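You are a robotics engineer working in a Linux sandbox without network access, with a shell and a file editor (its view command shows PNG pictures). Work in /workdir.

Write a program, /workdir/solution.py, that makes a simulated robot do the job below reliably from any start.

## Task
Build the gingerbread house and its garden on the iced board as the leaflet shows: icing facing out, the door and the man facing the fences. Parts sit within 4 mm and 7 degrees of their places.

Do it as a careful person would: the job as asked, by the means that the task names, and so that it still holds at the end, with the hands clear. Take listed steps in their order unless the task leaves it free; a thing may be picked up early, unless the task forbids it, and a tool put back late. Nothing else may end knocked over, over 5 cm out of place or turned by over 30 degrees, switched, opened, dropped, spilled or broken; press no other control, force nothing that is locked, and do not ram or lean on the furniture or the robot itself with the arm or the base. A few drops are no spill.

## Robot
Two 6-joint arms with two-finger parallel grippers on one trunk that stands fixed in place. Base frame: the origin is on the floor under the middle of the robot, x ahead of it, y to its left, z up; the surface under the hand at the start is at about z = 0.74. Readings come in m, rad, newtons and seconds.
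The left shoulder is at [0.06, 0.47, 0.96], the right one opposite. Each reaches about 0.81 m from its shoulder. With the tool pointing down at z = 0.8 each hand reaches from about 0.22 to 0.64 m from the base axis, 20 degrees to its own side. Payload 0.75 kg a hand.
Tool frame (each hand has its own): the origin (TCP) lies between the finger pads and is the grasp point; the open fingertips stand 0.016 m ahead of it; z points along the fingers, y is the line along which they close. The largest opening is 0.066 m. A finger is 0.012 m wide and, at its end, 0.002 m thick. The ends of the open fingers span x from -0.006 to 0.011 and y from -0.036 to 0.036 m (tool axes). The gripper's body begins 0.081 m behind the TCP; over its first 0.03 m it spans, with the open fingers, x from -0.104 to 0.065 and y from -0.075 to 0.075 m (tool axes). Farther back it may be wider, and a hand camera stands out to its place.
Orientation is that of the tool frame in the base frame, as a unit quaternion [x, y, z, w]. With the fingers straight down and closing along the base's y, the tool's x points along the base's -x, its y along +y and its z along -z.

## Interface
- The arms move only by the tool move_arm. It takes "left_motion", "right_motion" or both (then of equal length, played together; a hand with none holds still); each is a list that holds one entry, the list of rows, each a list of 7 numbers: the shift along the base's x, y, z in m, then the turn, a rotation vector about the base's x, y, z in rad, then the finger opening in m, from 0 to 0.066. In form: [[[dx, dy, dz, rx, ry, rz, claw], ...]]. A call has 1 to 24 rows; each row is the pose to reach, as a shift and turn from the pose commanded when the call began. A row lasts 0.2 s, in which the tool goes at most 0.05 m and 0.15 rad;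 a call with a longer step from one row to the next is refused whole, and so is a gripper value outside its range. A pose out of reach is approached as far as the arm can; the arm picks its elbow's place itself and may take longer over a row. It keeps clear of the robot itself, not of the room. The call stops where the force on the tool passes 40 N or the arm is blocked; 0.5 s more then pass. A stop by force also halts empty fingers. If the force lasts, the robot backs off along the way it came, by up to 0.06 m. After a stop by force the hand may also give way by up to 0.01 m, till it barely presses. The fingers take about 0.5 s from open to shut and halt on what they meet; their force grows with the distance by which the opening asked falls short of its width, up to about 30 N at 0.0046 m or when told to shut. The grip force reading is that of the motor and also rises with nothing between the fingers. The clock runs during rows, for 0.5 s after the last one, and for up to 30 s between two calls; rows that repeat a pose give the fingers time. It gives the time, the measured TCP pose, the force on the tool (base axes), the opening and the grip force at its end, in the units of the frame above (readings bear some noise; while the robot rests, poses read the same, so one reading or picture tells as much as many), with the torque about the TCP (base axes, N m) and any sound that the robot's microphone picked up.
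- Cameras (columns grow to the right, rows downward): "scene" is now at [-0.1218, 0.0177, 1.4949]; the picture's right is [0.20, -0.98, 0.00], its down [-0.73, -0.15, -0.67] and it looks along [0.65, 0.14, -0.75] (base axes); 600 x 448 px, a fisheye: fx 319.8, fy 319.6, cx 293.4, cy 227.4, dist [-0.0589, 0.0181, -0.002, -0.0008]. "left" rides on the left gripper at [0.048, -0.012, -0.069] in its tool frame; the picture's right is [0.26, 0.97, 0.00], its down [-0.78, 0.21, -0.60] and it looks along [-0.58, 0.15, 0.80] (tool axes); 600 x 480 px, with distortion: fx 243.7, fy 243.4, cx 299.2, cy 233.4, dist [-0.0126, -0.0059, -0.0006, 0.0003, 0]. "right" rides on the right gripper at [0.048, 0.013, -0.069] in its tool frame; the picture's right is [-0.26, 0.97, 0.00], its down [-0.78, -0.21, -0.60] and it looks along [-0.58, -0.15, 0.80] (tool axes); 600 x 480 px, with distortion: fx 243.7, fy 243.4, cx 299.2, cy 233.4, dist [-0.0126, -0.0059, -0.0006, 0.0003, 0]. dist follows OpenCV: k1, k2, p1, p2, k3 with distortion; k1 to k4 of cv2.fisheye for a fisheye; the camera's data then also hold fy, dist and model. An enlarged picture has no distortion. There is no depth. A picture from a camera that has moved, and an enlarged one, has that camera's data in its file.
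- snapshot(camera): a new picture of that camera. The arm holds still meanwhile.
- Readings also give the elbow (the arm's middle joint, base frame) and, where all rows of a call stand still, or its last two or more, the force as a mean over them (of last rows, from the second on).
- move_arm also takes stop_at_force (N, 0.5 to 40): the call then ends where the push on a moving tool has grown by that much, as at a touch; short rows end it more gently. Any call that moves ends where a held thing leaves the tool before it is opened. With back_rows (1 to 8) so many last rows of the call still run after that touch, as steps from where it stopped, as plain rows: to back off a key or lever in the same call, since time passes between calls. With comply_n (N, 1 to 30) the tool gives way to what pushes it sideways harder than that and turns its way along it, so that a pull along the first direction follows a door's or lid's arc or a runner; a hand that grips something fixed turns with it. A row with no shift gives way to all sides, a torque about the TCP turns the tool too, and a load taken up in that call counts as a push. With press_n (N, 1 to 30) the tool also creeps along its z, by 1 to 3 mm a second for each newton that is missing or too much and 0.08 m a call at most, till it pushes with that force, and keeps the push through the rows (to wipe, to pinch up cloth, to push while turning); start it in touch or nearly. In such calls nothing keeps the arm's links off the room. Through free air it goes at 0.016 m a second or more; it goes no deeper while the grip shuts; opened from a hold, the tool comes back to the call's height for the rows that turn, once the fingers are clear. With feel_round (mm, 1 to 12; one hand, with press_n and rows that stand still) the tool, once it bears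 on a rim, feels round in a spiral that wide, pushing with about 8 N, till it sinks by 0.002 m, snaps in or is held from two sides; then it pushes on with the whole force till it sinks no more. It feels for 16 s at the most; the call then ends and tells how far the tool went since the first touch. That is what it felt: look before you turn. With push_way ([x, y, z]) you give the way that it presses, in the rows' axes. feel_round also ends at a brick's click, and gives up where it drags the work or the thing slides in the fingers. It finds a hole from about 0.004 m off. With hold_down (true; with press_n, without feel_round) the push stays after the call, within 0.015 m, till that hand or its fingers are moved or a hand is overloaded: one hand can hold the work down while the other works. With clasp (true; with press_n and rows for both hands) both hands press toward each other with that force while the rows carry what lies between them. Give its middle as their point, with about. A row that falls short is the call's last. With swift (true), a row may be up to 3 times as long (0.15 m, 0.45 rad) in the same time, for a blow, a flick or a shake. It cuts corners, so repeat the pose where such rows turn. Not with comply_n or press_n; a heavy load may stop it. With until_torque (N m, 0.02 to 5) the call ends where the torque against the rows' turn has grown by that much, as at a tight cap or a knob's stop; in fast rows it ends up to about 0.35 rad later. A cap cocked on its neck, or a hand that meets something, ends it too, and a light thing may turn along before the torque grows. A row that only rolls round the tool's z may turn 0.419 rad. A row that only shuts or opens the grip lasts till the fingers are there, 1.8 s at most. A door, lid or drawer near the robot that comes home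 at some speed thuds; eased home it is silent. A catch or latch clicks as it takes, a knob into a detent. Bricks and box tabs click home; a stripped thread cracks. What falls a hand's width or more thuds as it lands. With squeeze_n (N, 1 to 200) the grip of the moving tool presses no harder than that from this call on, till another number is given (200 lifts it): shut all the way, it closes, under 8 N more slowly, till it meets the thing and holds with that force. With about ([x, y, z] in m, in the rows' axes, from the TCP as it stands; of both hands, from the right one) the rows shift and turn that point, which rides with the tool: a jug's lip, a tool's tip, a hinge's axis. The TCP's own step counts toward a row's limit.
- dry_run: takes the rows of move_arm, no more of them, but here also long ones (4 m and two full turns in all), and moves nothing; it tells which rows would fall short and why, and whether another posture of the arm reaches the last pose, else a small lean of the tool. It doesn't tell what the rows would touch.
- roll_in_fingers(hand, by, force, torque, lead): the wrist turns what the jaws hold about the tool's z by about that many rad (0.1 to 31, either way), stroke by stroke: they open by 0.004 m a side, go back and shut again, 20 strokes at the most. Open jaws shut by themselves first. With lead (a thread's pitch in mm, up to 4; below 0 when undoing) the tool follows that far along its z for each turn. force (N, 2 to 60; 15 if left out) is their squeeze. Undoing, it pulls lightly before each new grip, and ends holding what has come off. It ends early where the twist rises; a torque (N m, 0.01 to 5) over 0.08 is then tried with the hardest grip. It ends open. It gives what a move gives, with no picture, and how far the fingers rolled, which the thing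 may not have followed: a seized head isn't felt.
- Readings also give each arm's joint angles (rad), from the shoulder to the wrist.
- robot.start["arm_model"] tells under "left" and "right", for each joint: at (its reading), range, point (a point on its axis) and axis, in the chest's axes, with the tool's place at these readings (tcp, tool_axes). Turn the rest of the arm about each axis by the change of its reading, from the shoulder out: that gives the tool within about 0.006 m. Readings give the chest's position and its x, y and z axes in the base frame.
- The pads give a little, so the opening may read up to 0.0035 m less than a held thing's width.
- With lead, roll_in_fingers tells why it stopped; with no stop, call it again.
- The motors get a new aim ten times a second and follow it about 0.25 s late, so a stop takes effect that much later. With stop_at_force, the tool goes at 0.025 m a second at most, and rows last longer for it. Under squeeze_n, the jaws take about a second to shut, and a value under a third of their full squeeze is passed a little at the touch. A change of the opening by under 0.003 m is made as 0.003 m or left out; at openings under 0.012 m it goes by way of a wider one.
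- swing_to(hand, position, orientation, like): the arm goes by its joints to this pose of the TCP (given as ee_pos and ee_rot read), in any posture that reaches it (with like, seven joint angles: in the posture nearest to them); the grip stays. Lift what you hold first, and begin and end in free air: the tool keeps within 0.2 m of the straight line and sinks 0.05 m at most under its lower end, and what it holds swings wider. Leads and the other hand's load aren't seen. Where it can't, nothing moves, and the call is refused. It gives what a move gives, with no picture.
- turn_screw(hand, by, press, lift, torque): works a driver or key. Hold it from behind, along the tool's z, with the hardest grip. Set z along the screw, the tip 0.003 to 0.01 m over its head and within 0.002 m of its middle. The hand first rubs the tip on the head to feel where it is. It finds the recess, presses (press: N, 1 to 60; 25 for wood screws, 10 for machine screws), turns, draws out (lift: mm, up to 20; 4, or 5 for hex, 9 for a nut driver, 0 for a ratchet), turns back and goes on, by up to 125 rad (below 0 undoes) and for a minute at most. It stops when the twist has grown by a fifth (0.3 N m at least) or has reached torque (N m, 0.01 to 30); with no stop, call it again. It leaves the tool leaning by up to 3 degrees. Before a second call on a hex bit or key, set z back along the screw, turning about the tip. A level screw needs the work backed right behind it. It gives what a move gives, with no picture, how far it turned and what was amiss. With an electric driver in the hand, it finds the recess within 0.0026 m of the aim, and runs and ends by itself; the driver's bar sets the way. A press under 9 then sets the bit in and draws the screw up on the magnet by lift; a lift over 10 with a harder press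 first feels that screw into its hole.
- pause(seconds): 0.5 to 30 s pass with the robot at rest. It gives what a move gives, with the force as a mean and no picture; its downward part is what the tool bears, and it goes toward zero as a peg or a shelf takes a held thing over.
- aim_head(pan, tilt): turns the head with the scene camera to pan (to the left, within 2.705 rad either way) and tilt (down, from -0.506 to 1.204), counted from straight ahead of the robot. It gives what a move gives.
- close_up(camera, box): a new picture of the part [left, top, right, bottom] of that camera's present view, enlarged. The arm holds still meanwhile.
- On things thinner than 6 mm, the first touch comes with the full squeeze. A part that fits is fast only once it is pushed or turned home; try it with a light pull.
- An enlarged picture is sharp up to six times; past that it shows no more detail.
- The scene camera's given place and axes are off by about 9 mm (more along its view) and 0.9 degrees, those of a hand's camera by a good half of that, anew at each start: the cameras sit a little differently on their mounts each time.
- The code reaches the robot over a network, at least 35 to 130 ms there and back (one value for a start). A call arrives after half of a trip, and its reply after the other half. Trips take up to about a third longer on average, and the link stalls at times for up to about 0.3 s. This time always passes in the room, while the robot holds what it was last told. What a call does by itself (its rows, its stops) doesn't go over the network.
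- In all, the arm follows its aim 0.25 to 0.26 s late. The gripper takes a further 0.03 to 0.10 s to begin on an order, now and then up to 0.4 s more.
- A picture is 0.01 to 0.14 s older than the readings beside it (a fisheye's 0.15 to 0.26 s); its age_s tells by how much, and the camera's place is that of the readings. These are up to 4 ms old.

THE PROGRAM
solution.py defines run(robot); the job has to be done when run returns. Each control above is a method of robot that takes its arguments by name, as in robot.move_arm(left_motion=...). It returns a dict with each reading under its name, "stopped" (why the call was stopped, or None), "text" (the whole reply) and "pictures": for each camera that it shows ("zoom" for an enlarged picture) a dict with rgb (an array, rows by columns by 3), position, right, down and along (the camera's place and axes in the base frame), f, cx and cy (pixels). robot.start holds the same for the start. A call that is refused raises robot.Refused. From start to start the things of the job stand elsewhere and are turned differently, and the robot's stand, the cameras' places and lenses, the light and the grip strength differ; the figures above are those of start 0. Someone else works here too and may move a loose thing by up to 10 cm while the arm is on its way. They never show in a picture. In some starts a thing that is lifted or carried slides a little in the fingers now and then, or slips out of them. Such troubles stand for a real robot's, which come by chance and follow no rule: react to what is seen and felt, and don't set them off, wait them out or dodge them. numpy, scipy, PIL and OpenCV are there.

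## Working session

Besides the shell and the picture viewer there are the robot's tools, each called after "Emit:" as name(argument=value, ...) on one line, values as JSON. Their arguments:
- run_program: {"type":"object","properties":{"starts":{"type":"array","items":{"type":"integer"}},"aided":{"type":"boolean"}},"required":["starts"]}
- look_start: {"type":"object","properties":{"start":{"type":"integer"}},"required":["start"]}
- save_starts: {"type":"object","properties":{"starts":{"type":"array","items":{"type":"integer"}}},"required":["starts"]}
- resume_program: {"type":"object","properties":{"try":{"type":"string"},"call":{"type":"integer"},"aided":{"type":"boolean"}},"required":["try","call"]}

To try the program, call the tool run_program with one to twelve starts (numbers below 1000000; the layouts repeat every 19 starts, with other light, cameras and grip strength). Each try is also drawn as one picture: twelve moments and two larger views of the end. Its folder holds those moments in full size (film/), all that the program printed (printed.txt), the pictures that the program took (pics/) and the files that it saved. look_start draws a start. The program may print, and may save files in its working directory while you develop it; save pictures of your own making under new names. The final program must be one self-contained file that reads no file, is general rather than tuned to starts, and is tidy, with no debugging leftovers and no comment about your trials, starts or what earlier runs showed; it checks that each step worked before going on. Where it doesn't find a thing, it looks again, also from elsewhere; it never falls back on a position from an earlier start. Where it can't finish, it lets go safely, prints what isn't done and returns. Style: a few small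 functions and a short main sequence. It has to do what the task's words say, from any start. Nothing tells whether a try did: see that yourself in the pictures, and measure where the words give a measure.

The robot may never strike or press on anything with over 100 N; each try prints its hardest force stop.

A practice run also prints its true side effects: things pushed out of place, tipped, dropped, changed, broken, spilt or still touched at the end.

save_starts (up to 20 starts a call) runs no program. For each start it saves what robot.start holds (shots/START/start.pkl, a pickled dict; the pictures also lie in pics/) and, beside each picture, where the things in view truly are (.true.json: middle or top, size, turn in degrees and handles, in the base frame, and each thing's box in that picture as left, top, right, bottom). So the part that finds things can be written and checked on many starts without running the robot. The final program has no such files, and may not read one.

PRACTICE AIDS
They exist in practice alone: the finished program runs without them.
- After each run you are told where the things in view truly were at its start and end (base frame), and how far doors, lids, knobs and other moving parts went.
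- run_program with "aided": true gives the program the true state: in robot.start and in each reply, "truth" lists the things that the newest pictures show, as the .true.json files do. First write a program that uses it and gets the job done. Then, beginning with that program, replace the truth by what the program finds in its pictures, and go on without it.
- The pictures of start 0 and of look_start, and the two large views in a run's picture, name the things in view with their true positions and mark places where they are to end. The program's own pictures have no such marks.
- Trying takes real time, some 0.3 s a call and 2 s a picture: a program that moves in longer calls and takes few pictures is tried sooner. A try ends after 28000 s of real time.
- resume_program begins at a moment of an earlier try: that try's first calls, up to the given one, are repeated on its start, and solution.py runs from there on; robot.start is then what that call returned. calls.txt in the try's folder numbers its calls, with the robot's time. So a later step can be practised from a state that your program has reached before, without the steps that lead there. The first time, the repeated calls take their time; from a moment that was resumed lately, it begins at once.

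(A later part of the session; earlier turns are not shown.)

View /workdir/pics/m.png

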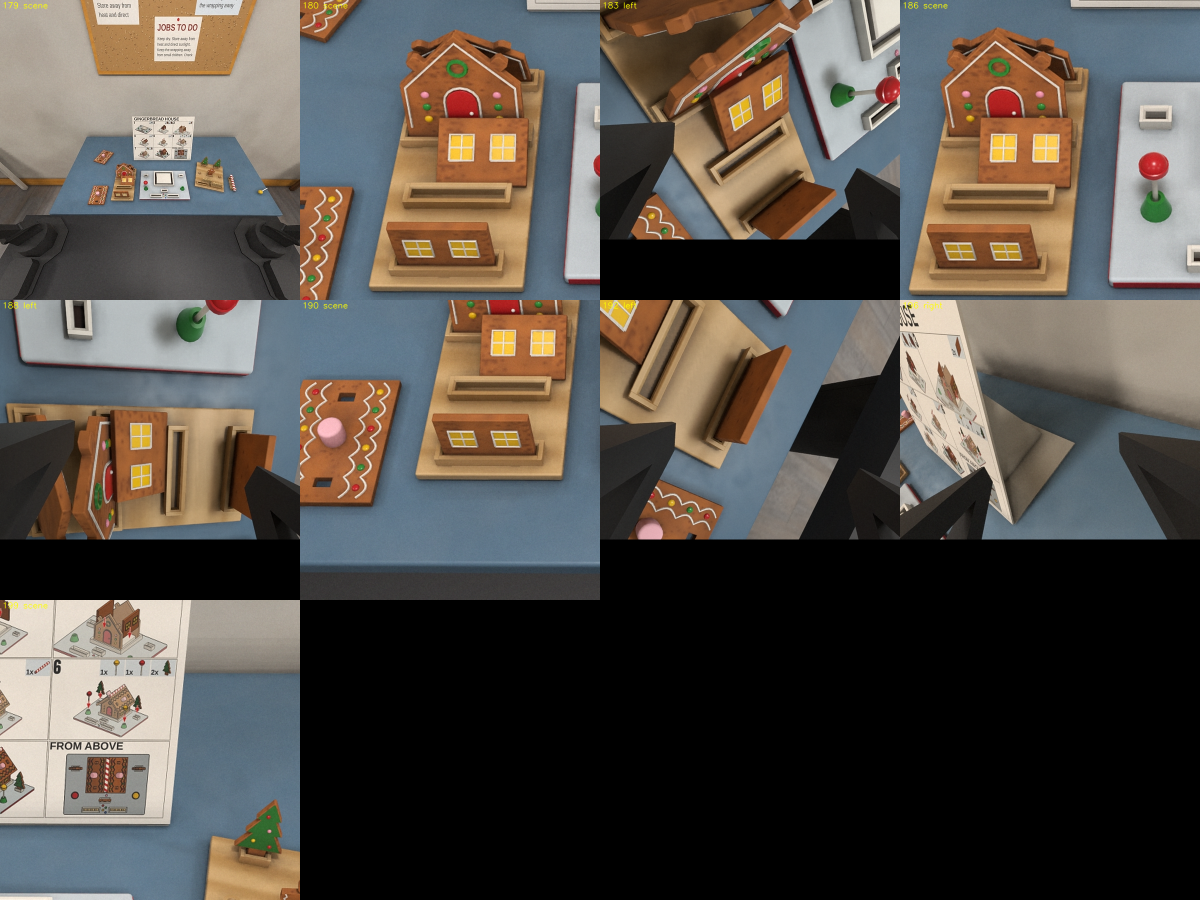

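```bash
cd /workdir; ls; wc -l src/*.py; cat /tmp/ed.py; cat src/g_skills.py
```

```text
dev
lay.py
lay.txt
mont.py
old
pics
runs
shots
solution.py
src
start0
   242 src/a_geo.py
   276 src/b_shapes.py
   356 src/c_eye.py
   228 src/d_arm.py
   199 src/e_world.py
   223 src/f_plan.py
   483 src/g_skills.py
  2007 total
import re
def sub(f,a,b,n=1):
    p='/workdir/src/'+f; s=open(p).read(); assert s.count(a)>=1,(f,a); assert n==0 or s.count(a)==n,(f,a,s.count(a)); open(p,'w').write(s.replace(a,b))
def cut(f,a,b,new):
    p='/workdir/src/'+f; s=open(p).read(); i=s.index(a); j=s.index(b,i) if b else len(s); open(p,'w').write(s[:i]+new+s[j:])


# ---------------------------------------------------------------- getting to know the table and the arms

def take_view(world, arm, points, merit, but=None):
    """Brings a hand's camera to where it sees most of these points, from a direction of high merit. Tells whether it did."""
    spot = points.mean(0)
    views = np.vstack([viewpoints(world, arm, spot, distance, 0.06, (25, 42, 60, 78)) for distance in (0.23, 0.31, 0.42)])
    eyes = (arm.true_chain(views)[-1] @ arm.camera.local)[:, :3, 3]
    solids = world.obstacles(but, arms=[arm.other])
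    shown = np.mean([render(solids, point, eyes - point)[0] > 1 for point in points], 0)
    worth = shown * merit(unit(eyes - spot)) - 0.5 * norm(eyes - spot) - 0.05 * strain(views)
    arm.claw = WIDE
    return (shown > 0.2).any() and attempt(travel, world, arm, views[worth.argmax()])


def peer_at(world, spot, earlier=(), but=None):
    """Brings the camera of an empty hand over a spot, seeing it otherwise than the earlier views; returns that camera, or None."""
    def merit(sights):
        return np.min([norm(np.cross(sights, unit(view.T[:3, 3] - spot))) for view in earlier] or [0], 0) + sights[:, 2]

    for arm in sorted(world.arms, key=lambda arm: norm(arm.shoulder[:3, 3] - spot)):
        if arm.load is None:
            park(world, arm.other)
            if take_view(world, arm, spot + apply(SPINS[::4], [(0.02, 0, 0.005)])[:, 0], merit, but):
                return arm.camera


def wide_views(world, thing):
    """Views of the table: from the head, from above where a thing was, and from above the rest, what the head can't see first."""
    park(world, *world.arms)
    yield overview(world)
    spots = table_spots(world.table, 0.02, 0.02) + 0.01 * Z
    eye, was = world.scene.T[:3, 3], middle_of(thing)
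    hidden = render(world.obstacles(), eye, spots - eye)[0] < 1
    free = render(world.obstacles(), 9 * Z, spots - 9 * Z)[0] > 1
    worth = free * (0.01 + hidden) + 99 * (norm(spots - was) < 0.05)
    while worth.max() > 0:
        near = cdist(spots, spots) < 0.14
        middle = (near @ worth).argmax()
        spot, worth = np.average(spots, 0, near[middle] * worth), worth * ~near[middle]
        if camera := peer_at(world, spot):
            yield world.picture(camera, spot[None], 0.25)


def locate(world, part, spot):
    """Finds how a part lies near a spot, from the head and from close by. Tells whether it is there."""
    park(world, *world.arms)
    searches, camera, poses = [], world.scene, []
    while camera and len(searches) < 4:
        searches.append(Search(world.picture(camera, spot[None], 1.8 * part.kind.core.radius), [(part.kind.look, HERE)], 3))
        if len(searches) > 1:
            poses = likely_poses(searches, part.kind, spot)
            if not poses or sum(search.covers(poses[0][None])[0] > 0.07 for search in searches) > 1:
                break
            spot = apply(poses[0], part.kind.core.centre)
        camera = peer_at(world, spot, [search.view for search in searches])
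    views = [search.view for search in searches]
    support, T = max([(0, None), *((support_for(views, part, T), T) for T in poses)], key=lambda item: item[0])
    if support > 0:
        put_loose(part, T)
        part.known = any([measure(world, view, part) for view in (views[-1], views[0])])
    return part.known


def rest_on_things(world, part):
    """Lifts a part that was found out of what it lies on. In or near a place, it goes with the board."""
    if any(place.kind is part.kind and offset(world, part, place) < 3 for place in itertools.chain(*STEPS)):
        lay(part, world.board, inv(world.board.T) @ part.T, 1)
    else:
        poses = np.array([at(z=rise) @ part.T for rise in range(6)])
        part.local = poses[clearance(part.kind.core, poses, world.obstacles(part), MM).clip(max=0.5 * MM).argmax()]


def still_there(world, thing):
    """Checks from the head, else from close by, that a thing is about where it was. What is hidden counts as there."""
    if look(world, world.scene, thing)[0]:
        return True
    camera = peer_at(world, middle_of(thing), but=thing)
    if camera is None or look(world, camera, thing)[0] is not False:
        return True
    support = thing.parent
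    return bool(support) and try_poses(world, world.picture(camera, corners(thing), 0.03), thing, [thing.local],
                                       lambda part, local: lay(part, support, local, 4))


def find(world, thing, views=None):
    """Looks for a thing where it was, then all over the table, then from elsewhere, in so many views at the most."""
    park(world, *world.arms)
    fixed = thing.kind.steady or thing.parent in (world.board, *world.stands) and attempt(find, world, thing.parent)
    if thing.known and fixed and still_there(world, thing):
        return
    thing.known = False
    for view in itertools.islice(wide_views(world, thing), views):
        if thing.kind.steady:
            if seek(world, view, thing):
                return
        else:
            blobs = Search(view, [(thing.kind.look, HERE)], 2).blobs(world.table)
            if any(locate(world, thing, spot) for spot in itertools.islice(blobs, 3)):
                return rest_on_things(world, thing)
    if views is None:
        raise Trouble(f'can\'t find the {thing.kind.name}')


def calibrate(world, arm):
    """Finds how an arm's camera is mounted and how its joints read, from its fingers and the board."""
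    arm.claw, tried, good = WIDE, [], 0
    while good < 4:
        views = viewpoints(world, arm, world.board.T[:3, 3], 0.27 if good else 0.35, 0.04 if good else 0.07)
        if len(tried) == 10 or not len(views):
            raise Trouble(f'the {arm.name} camera doesn\'t make out the board')
        novelty = norm(views[:, None] - tried).min(1) if tried else -np.arange(len(views))
        tried.append(views[np.argmax(novelty if good or not tried else novelty > 0.7)])
        travel(world, arm, tried[-1])
        measure(world, world.picture(arm.camera, apply(arm.hand.T, fingers(WIDE).corners)), arm.hand)
        if look(world, arm.camera, world.board)[0]:
            good += 1
        else:
            find(world, world.board)
    park(world, arm)


def get_ready(world):
    """Seeks the steady things from the head, gets to know both arms, and then finds the loose parts that are in view."""
    park(world, *sorted(world.arms, key=lambda arm: -arm.side * arm.T[1, 3]))
    world.robot.aim_head(pan=0.0, tilt=0.87)
    world.scene.put(None, camera_pose(world.robot.snapshot(camera='scene')['pictures']['scene']), spread((8, 8, 12), 0.9))
    wide = overview(world)
    for tries, thing in itertools.product((3, 5), (world.leaflet, world.board, *world.stands)):
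        if not thing.known:
            seek(world, wide, thing, tries)
    for thing in world.board, world.leaflet, *world.stands[:2]:
        if not thing.known:
            find(world, thing)
    for arm in world.arms:
        calibrate(world, arm)
    for part in world.loose:
        attempt(find, world, part, 1)


# ---------------------------------------------------------------- handling a part

def sight(world, arm, part):
    """Measures a part and what bears it with a hand's camera, else with the head's. From afar a lollipop's stick
    can seem to lie in many ways, so the head can't overrule the hand about it."""
    for camera in arm.camera, world.scene:
        seen = look(world, camera, *filter(None, (part.parent, part)))
        if seen[-1] or seen[0] and part.parent in world.stands and part.kind is not CANDY:
            return
        if seen[-1] is False and part.kind in LOLLIES and part.parent is None:
            break
    raise Trouble(f'the {part.kind.name} isn\'t where it should be')


def holds(arm, width):
    return max(0.6, width - 4.5) < arm.gap < width + 3


def in_hand(arm, local, doubt=1):
    """Notes how the load lies in the hand. It can slide and turn between the pads."""
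    pivot, play = inv(local) @ pads(arm.pinch), np.array((4, 6, 4) if arm.load.kind in LOLLIES else (1.2, 2, 1.2))
    arm.load.put(arm.hand, local, spread((doubt, 0.4, doubt), play * (1, doubt, 1), pivot), spread((3, 0.5, 3), 1.3 * play + (1, 3.4, 1), pivot))


def take(world, arm, part, G, pinch):
    """Grips a part so that the hand lies at G on it. Tells whether it did, or found that this grip won't do."""
    arm.claw, planned = opening(pinch), part.T @ G
    arm.tried.append(planned)
    travel(world, arm, arm.solve(planned @ BACK))
    if abs(arm.gap - arm.claw) > 3:
        arm.grip(arm.claw)
    for back, within in (-25, (3, 2, 6, 3)), (0, (1.5, 1.2, 2.5, 2)):
        sight(world, arm, part)
        change = step_between(planned, part.T @ G)
        if norm(change[:3]) > 4 * MM or norm(change[3:]) > 5 * DEG:
            if not np.isfinite(grip_costs(world, part, way_out(world, part), arm, G[None], [arm.claw])[0, 0]):
                arm.glide(planned @ BACK, 12)
                return False
        arm.settle(part.T @ G @ at(z=back), part.T @ G, within)
    arm.grip(0)
    if not holds(arm, pinch.width):
        raise Trouble(f'the fingers missed the {part.kind.name}')
    arm.load, arm.pinch = part, pinch._replace(skew=0)
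    in_hand(arm, askew(pinch) @ inv(G))
    return True


def let_go(arm, push=None):
    """Opens the hand, gives the part a last push, and draws the hand back."""
    arm.grip(opening(arm.pinch))
    arm.load = None
    if push is not None:
        arm.glide(pose(push) @ arm.hand.T, 3, True)
    arm.glide(arm.hand.T @ at(z=-20), 6)
    arm.glide(arm.hand.T @ at(z=-40), 14)


def check_load(world, arm, *more, around=()):
    """Measures these things and how the load lies in the hand, with both cameras. Tells of each whether it was seen."""
    if not holds(arm, arm.pinch.width):
        raise Trouble(f'the {arm.load.kind.name} has left the hand')
    return np.array([look(world, camera, *more, arm.load, around=around) for camera in (world.scene, arm.camera)], bool).any(0)


def examine(world, arm):
    """Shows the load to the head's camera to find how it lies in the hand, however far it has turned."""
    part, local, pivot = arm.load, arm.load.local, pads(arm.pinch)
    spot = np.array([0.36, 0.14 * arm.side, 1.0])
    facing = pose(spot, axes(X, (world.scene.T[:3, 3] - spot) * (1 if local[1, 1] < 0 else -1))) @ turn(0, -40 * DEG)
    q = arm.solve(np.array([facing @ turn(0, a) @ turn(2, b) @ turn(1, np.arange(0, 360, 20) * DEG)
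                            for a in np.array([0, 25, -25]) * DEG for b in np.array([0, 30, -30]) * DEG]).reshape(-1, 4, 4))
    q = q[strain(q) < 2]
    q = q[room_of(arm, q, arm.gap, world.obstacles(part), 0.04, part) > 0.03]
    for goal in q[np.argsort(strain(q) + 0.3 * np.abs(q - arm.q) @ LEVERS)][:9:4]:
        travel(world, arm, goal)
        if check_load(world, arm)[0]:
            return
        turned = pivot @ turn(1, np.arange(-90, 91, 15) * DEG) @ inv(pivot) @ local
        if try_poses(world, world.picture(world.scene, corners(part), 0.06), part, turned, lambda _, T: in_hand(arm, T, 6)):
            return
        in_hand(arm, local)


def pick_up(world, arm, part, G, pinch):
    park(world, arm.other)
    if take(world, arm, part, G, pinch):
        for T in way_out(world, part)[1:]:
            arm.glide(T @ inv(part.local), 6, True)
        check_load(world, arm)


def hand_over(world, giver, part, q, G, pinch):
    travel(world, giver, q)
    if not check_load(world, giver)[0]:
        examine(world, giver)
        travel(world, giver, q)
    if take(world, giver.other, part, G, pinch):
        let_go(giver)
        park(world, giver)
        check_load(world, giver.other)


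def witness(world, arm, T):
    """Brings the idle hand's camera to watch the load, when that is at T: from the working hand's side, but a roof
    from across its ridge, along which it has the least play. Returns the cameras gained."""
    def merit(sights):
        if arm.load.kind is ROOF:
            return 1.1 - np.abs(sights @ T[:3, 1]).clip(0.2)
        return 0.3 + np.abs(sights @ arm.hand.T[:3, 1]).clip(max=0.7)

    points = apply(T, arm.load.kind.core.points[::len(arm.load.kind.core.points) // 12])
    return [arm.other.camera] if take_view(world, arm.other, points, merit, arm.load) else []


def insert(world, arm, place, S):
    """Brings the load from the start of a place's way to its end. A foot is worked into its slot with a little sway,
    since it sticks on the chamfer. Where that fails, it goes back the way it came."""
    def hand(T):
        return footing(world, place) @ T @ S @ inv(part.local)

    def measure_all():
        around = [apply(frame, part.kind.core.corners)]
        if not any([look(world, camera, world.board, *bearers(world, place), part, around=around)[-1] for camera in cameras]):
            raise Trouble(f'the {part.kind.name} has shifted in the hand')

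    def push(share, pace, sway):
        """Pushes on to this share of the way from its end; returns how many mm the part is still from the end."""
        arm.glide(hand(blend(end, entry, share)), pace, True, sway * MM * frame[:3, :2].T)
        measure_all()
        error = twist_of(inv(frame) @ part.T @ inv(footing(world, place) @ end @ S) @ frame)
        if norm(error[:2]) > 4 * MM or norm(error[3:]) > 4.5 * DEG or not holds(arm, arm.pinch.width):
            raise Trouble(f'the {part.kind.name} goes askew')
        return error[2] / MM

    part, (end, entry) = arm.load, place.way[:2]
    frame = footing(world, place) @ pose(end[:3, 3], axes(entry[:3, 3] - end[:3, 3], Y))
    slotted = part.kind not in (ROOF, CANDY) and end[2, 2] > 0.9
    cameras = [*witness(world, arm, footing(world, place) @ entry @ S), world.scene, arm.camera]
    try:
        for k in range(len(place.way) - 2, 0, -1):
            if k in (1, len(place.way) - 2):
                arm.settle(hand(place.way[k]), frame, (3, 3, 5, 3))
                measure_all()
                arm.settle(hand(place.way[k]), frame, (1.3, 0.5 if part.kind is ROOF else 1.3, 3, 1.5), 4)
            else:
                arm.glide(hand(place.way[k]), 3, True)
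        if not (any(push(0.3, 0.7 if slotted else 3, 1.3 * slotted) < 8 for _ in range(3)) and push(-0.1, 3, 0) < 4.5):
            raise Trouble(f'the {part.kind.name} doesn\'t go in')
    except Trouble:
        for T in place.way[k:]:
            arm.glide(hand(T), 5, True)
        in_hand(arm, part.local, 2)
        raise


def put_down(world, arm, part, place, S):
    """Brings a part into a place, and lets go."""
    def hover():
        travel(world, arm, arm.solve(footing(world, place) @ place.way[-1] @ S @ inv(part.local)))
        around = [apply(world.board.T @ place.local, part.kind.core.corners)]
        return check_load(world, arm, world.board, *bearers(world, place), around=around)

    park(world, arm.other)
    seen = hover()
    if not seen[0]:
        find(world, world.board)
    if not seen[-1]:
        examine(world, arm)
    if not np.isfinite(held_costs(world, arm, [place])[0, np.abs(part.kind.turns - S).sum((1, 2)).argmin()]):
        return
    if not (seen[0] and seen[-1]):
        hover()
    arm.tried.append(footing(world, place) @ place.way[0] @ S @ inv(part.local))
    insert(world, arm, place, S)
    seat = footing(world, place) @ place.local
    tips = apply(inv(seat) @ arm.hand.T, TIP * MM * Z)[1] + np.sign(place.lean[1, 2]) * (opening(arm.pinch) - arm.pinch.width) / 2 * MM
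    lay(part, world.board, inv(world.board.T) @ seat @ S, 0.7)
    let_go(arm, None if place.lean is HERE else -tips * seat[:3, 1])
    sight(world, arm, part)


# ---------------------------------------------------------------- choosing what to do next

def misfit(world, part, place):
    """How far a part is from a place, where 1 is the most that will do."""
    if not part.known or part.kind is not place.kind or world.holder(part):
        return np.inf
    return offset(world, part, place)


def offset(world, part, place):
    seat = world.board.T @ place.local
    return max(norm(apply(seat, part.kind.core.centre) - middle_of(part)) / (3.3 * MM), angle_between(part.kind, seat, part.T) / (6 * DEG))


def way_out(world, part):
    """The poses through which a part is lifted from where it lies."""
    for place in itertools.chain(*STEPS):
        if place.kind is part.kind and offset(world, part, place) < 3:
            return world.board.T @ place.way @ inv(world.board.T @ place.local) @ part.T
    return straight(part.kind, part.T, 14).way


def held_costs(world, arm, places):
    """What it costs to put the load down as it is held, at each of these places (rows) in each of its turns."""
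    grip = inv(arm.load.local)[None], [opening(arm.pinch)]
    return np.array([grip_costs(world, arm.load, way_in(world, place), arm, *grip)[:, 0] + place.cost for place in places])


def plan_pick(world, part, value):
    """A gable or wall that no hand reaches squarely is gripped askew."""
    grips, least, step = grips_of(part.kind), np.inf, None
    for skew, (k, arm) in itertools.product((0, 5, -5, 13, -13) if part.kind in (*GABLES, SIDE) else (0,), enumerate(world.arms)):
        if (costs := value[k] + 0.6 * abs(skew)).min() < least:
            pinches = [pinch._replace(skew=skew) for pinch in grips.pinches]
            poses = grips.poses @ np.array([*map(askew, pinches)])
            costs = costs + grip_costs(world, part, way_out(world, part), arm, poses, np.array([*map(opening, pinches)]))
            if skew:
                costs[:, ~fits(part.kind, poses, opening(pinches[0]))] = np.inf
            if costs.min() < least:
                least, (turned, grip) = costs.min(), np.unravel_index(costs.argmin(), costs.shape)
                step = pick_up, arm, part, part.kind.turns[turned] @ poses[grip], pinches[grip]
    return step


def plan_put(world, arm, places, limit):
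    costs = held_costs(world, arm, places)
    where, turned = np.unravel_index(costs.argmin(), costs.shape)
    return (put_down, arm, arm.load, places[where], arm.load.kind.turns[turned]) if costs.min() < limit else None


def plan_carry(world, arm, places, value):
    part, grips, limit = arm.load, grips_of(arm.load.kind), held_costs(world, arm, places).min()
    handed = value[world.arms.index(arm.other)] + swap_costs(part.kind, part.kind.turns @ inv(part.local), grips.poses).min(0)
    for grip in np.argsort(handed)[:25]:
        if handed[grip] < limit and (found := meeting(world, part, arm, grip)):
            return hand_over, arm, part, *found, grips.pinches[grip]
    return plan_put(world, arm, places, np.inf)


def plan(world, part, place):
    """The next step (a function and its arguments) that brings a part nearer to its place, or None."""
    arm, goals, stops = world.holder(part), list(leanings(place)), []
    if arm and (step := plan_put(world, arm, goals, 2 * HAND_OVER)):
        return step
    for more in free_places(world, part):
        value, stops = costs_to_go(world, part, goals, stops + more)
        if step := plan_carry(world, arm, goals + stops, value) if arm else plan_pick(world, part, value):
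            return step


def attempt(job, world, *arguments):
    """Does a job; tells whether it went without trouble."""
    try:
        job(world, *arguments)
        return True
    except (Trouble, world.robot.Refused) as error:
        print(error)
        return False


def recover(world, part):
    """Draws the empty hands back, and looks for the part if no hand holds it. If it fell, it may have hit others."""
    fell = False
    for arm in world.arms:
        if arm.load and not holds(arm, arm.pinch.width):
            put_loose(arm.load, arm.load.T)
            arm.load.known, arm.load, fell = False, None, True
    for arm in world.arms:
        if arm.load is None and np.abs(arm.q - arm.home).max() > 0.1:
            arm.grip(max(arm.claw, min(WIDE, arm.gap + 12), 20))
            park(world, arm)
    if not world.holder(part):
        find(world, part)
    if fell:
        inspect(world)


def fill(world, place):
    """Brings a part that isn't in a place of its own to this one. A part that no grip gets there is left for later."""
    def spare(part):
        return part.kind is place.kind and all(misfit(world, part, other) > 1 for other in itertools.chain(*STEPS))

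    part = min(filter(spare, world.things), key=lambda part: norm(part.T[:3, 3] - (world.board.T @ place.local)[:3, 3]))
    sure, stuck = part in world.present() and part.parent is not world.board, 0
    for arm in world.arms:
        arm.tried.clear()
    for _ in range(20):
        if not sure and not attempt(recover, world, part):
            stuck += 1
        elif misfit(world, part, place) <= 1:
            return
        elif step := plan(world, part, place):
            sure = attempt(step[0], world, *step[1:])
        else:
            print(f'no grip gets the {part.kind.name} to its place')
            sure, stuck = False, stuck + 1
        if stuck > 1:
            return clear_hands(world)
    raise Trouble(f'the {part.kind.name} doesn\'t get to its place')


def open_places(world, steps, limit=1):
    return [place for place in itertools.chain(*steps) if all(misfit(world, part, place) > limit for part in world.things)]


def inspect(world):
    """Checks from the head that all parts on the board are still as they were put."""
    find(world, world.board)
    for part in world.carried_by(world.board):
        if look(world, world.scene, part)[0] is False:
            attempt(find, world, part)


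def clear_hands(world):
    """Lays down what a hand still holds, and draws both back."""
    for arm, _ in itertools.product(world.arms, range(3)):
        if arm.load and (step := plan_put(world, arm, list(itertools.chain(*free_places(world, arm.load))), np.inf)):
            attempt(put_down, world, *step[1:])
    park(world, *world.arms)


def build(world):
    """Takes the leaflet's steps in their order; each begins when those before it are seen to be done."""
    get_ready(world)
    for done in range(1, len(STEPS) + 1):
        for _ in range(3):
            for place in open_places(world, STEPS[:done]):
                fill(world, place)
            inspect(world)
            if not open_places(world, STEPS[:done]):
                break
        if open_places(world, STEPS[:done], 2):
            raise Trouble(f'step {done} of the leaflet can\'t be finished')


def run(robot):
    world = World(robot)
    attempt(build, world)
    attempt(clear_hands, world)
    missing = [place.kind.name for place in open_places(world, STEPS)]
    print('Not done: ' + ', '.join(missing) if missing else 'All parts are in their places.')
```

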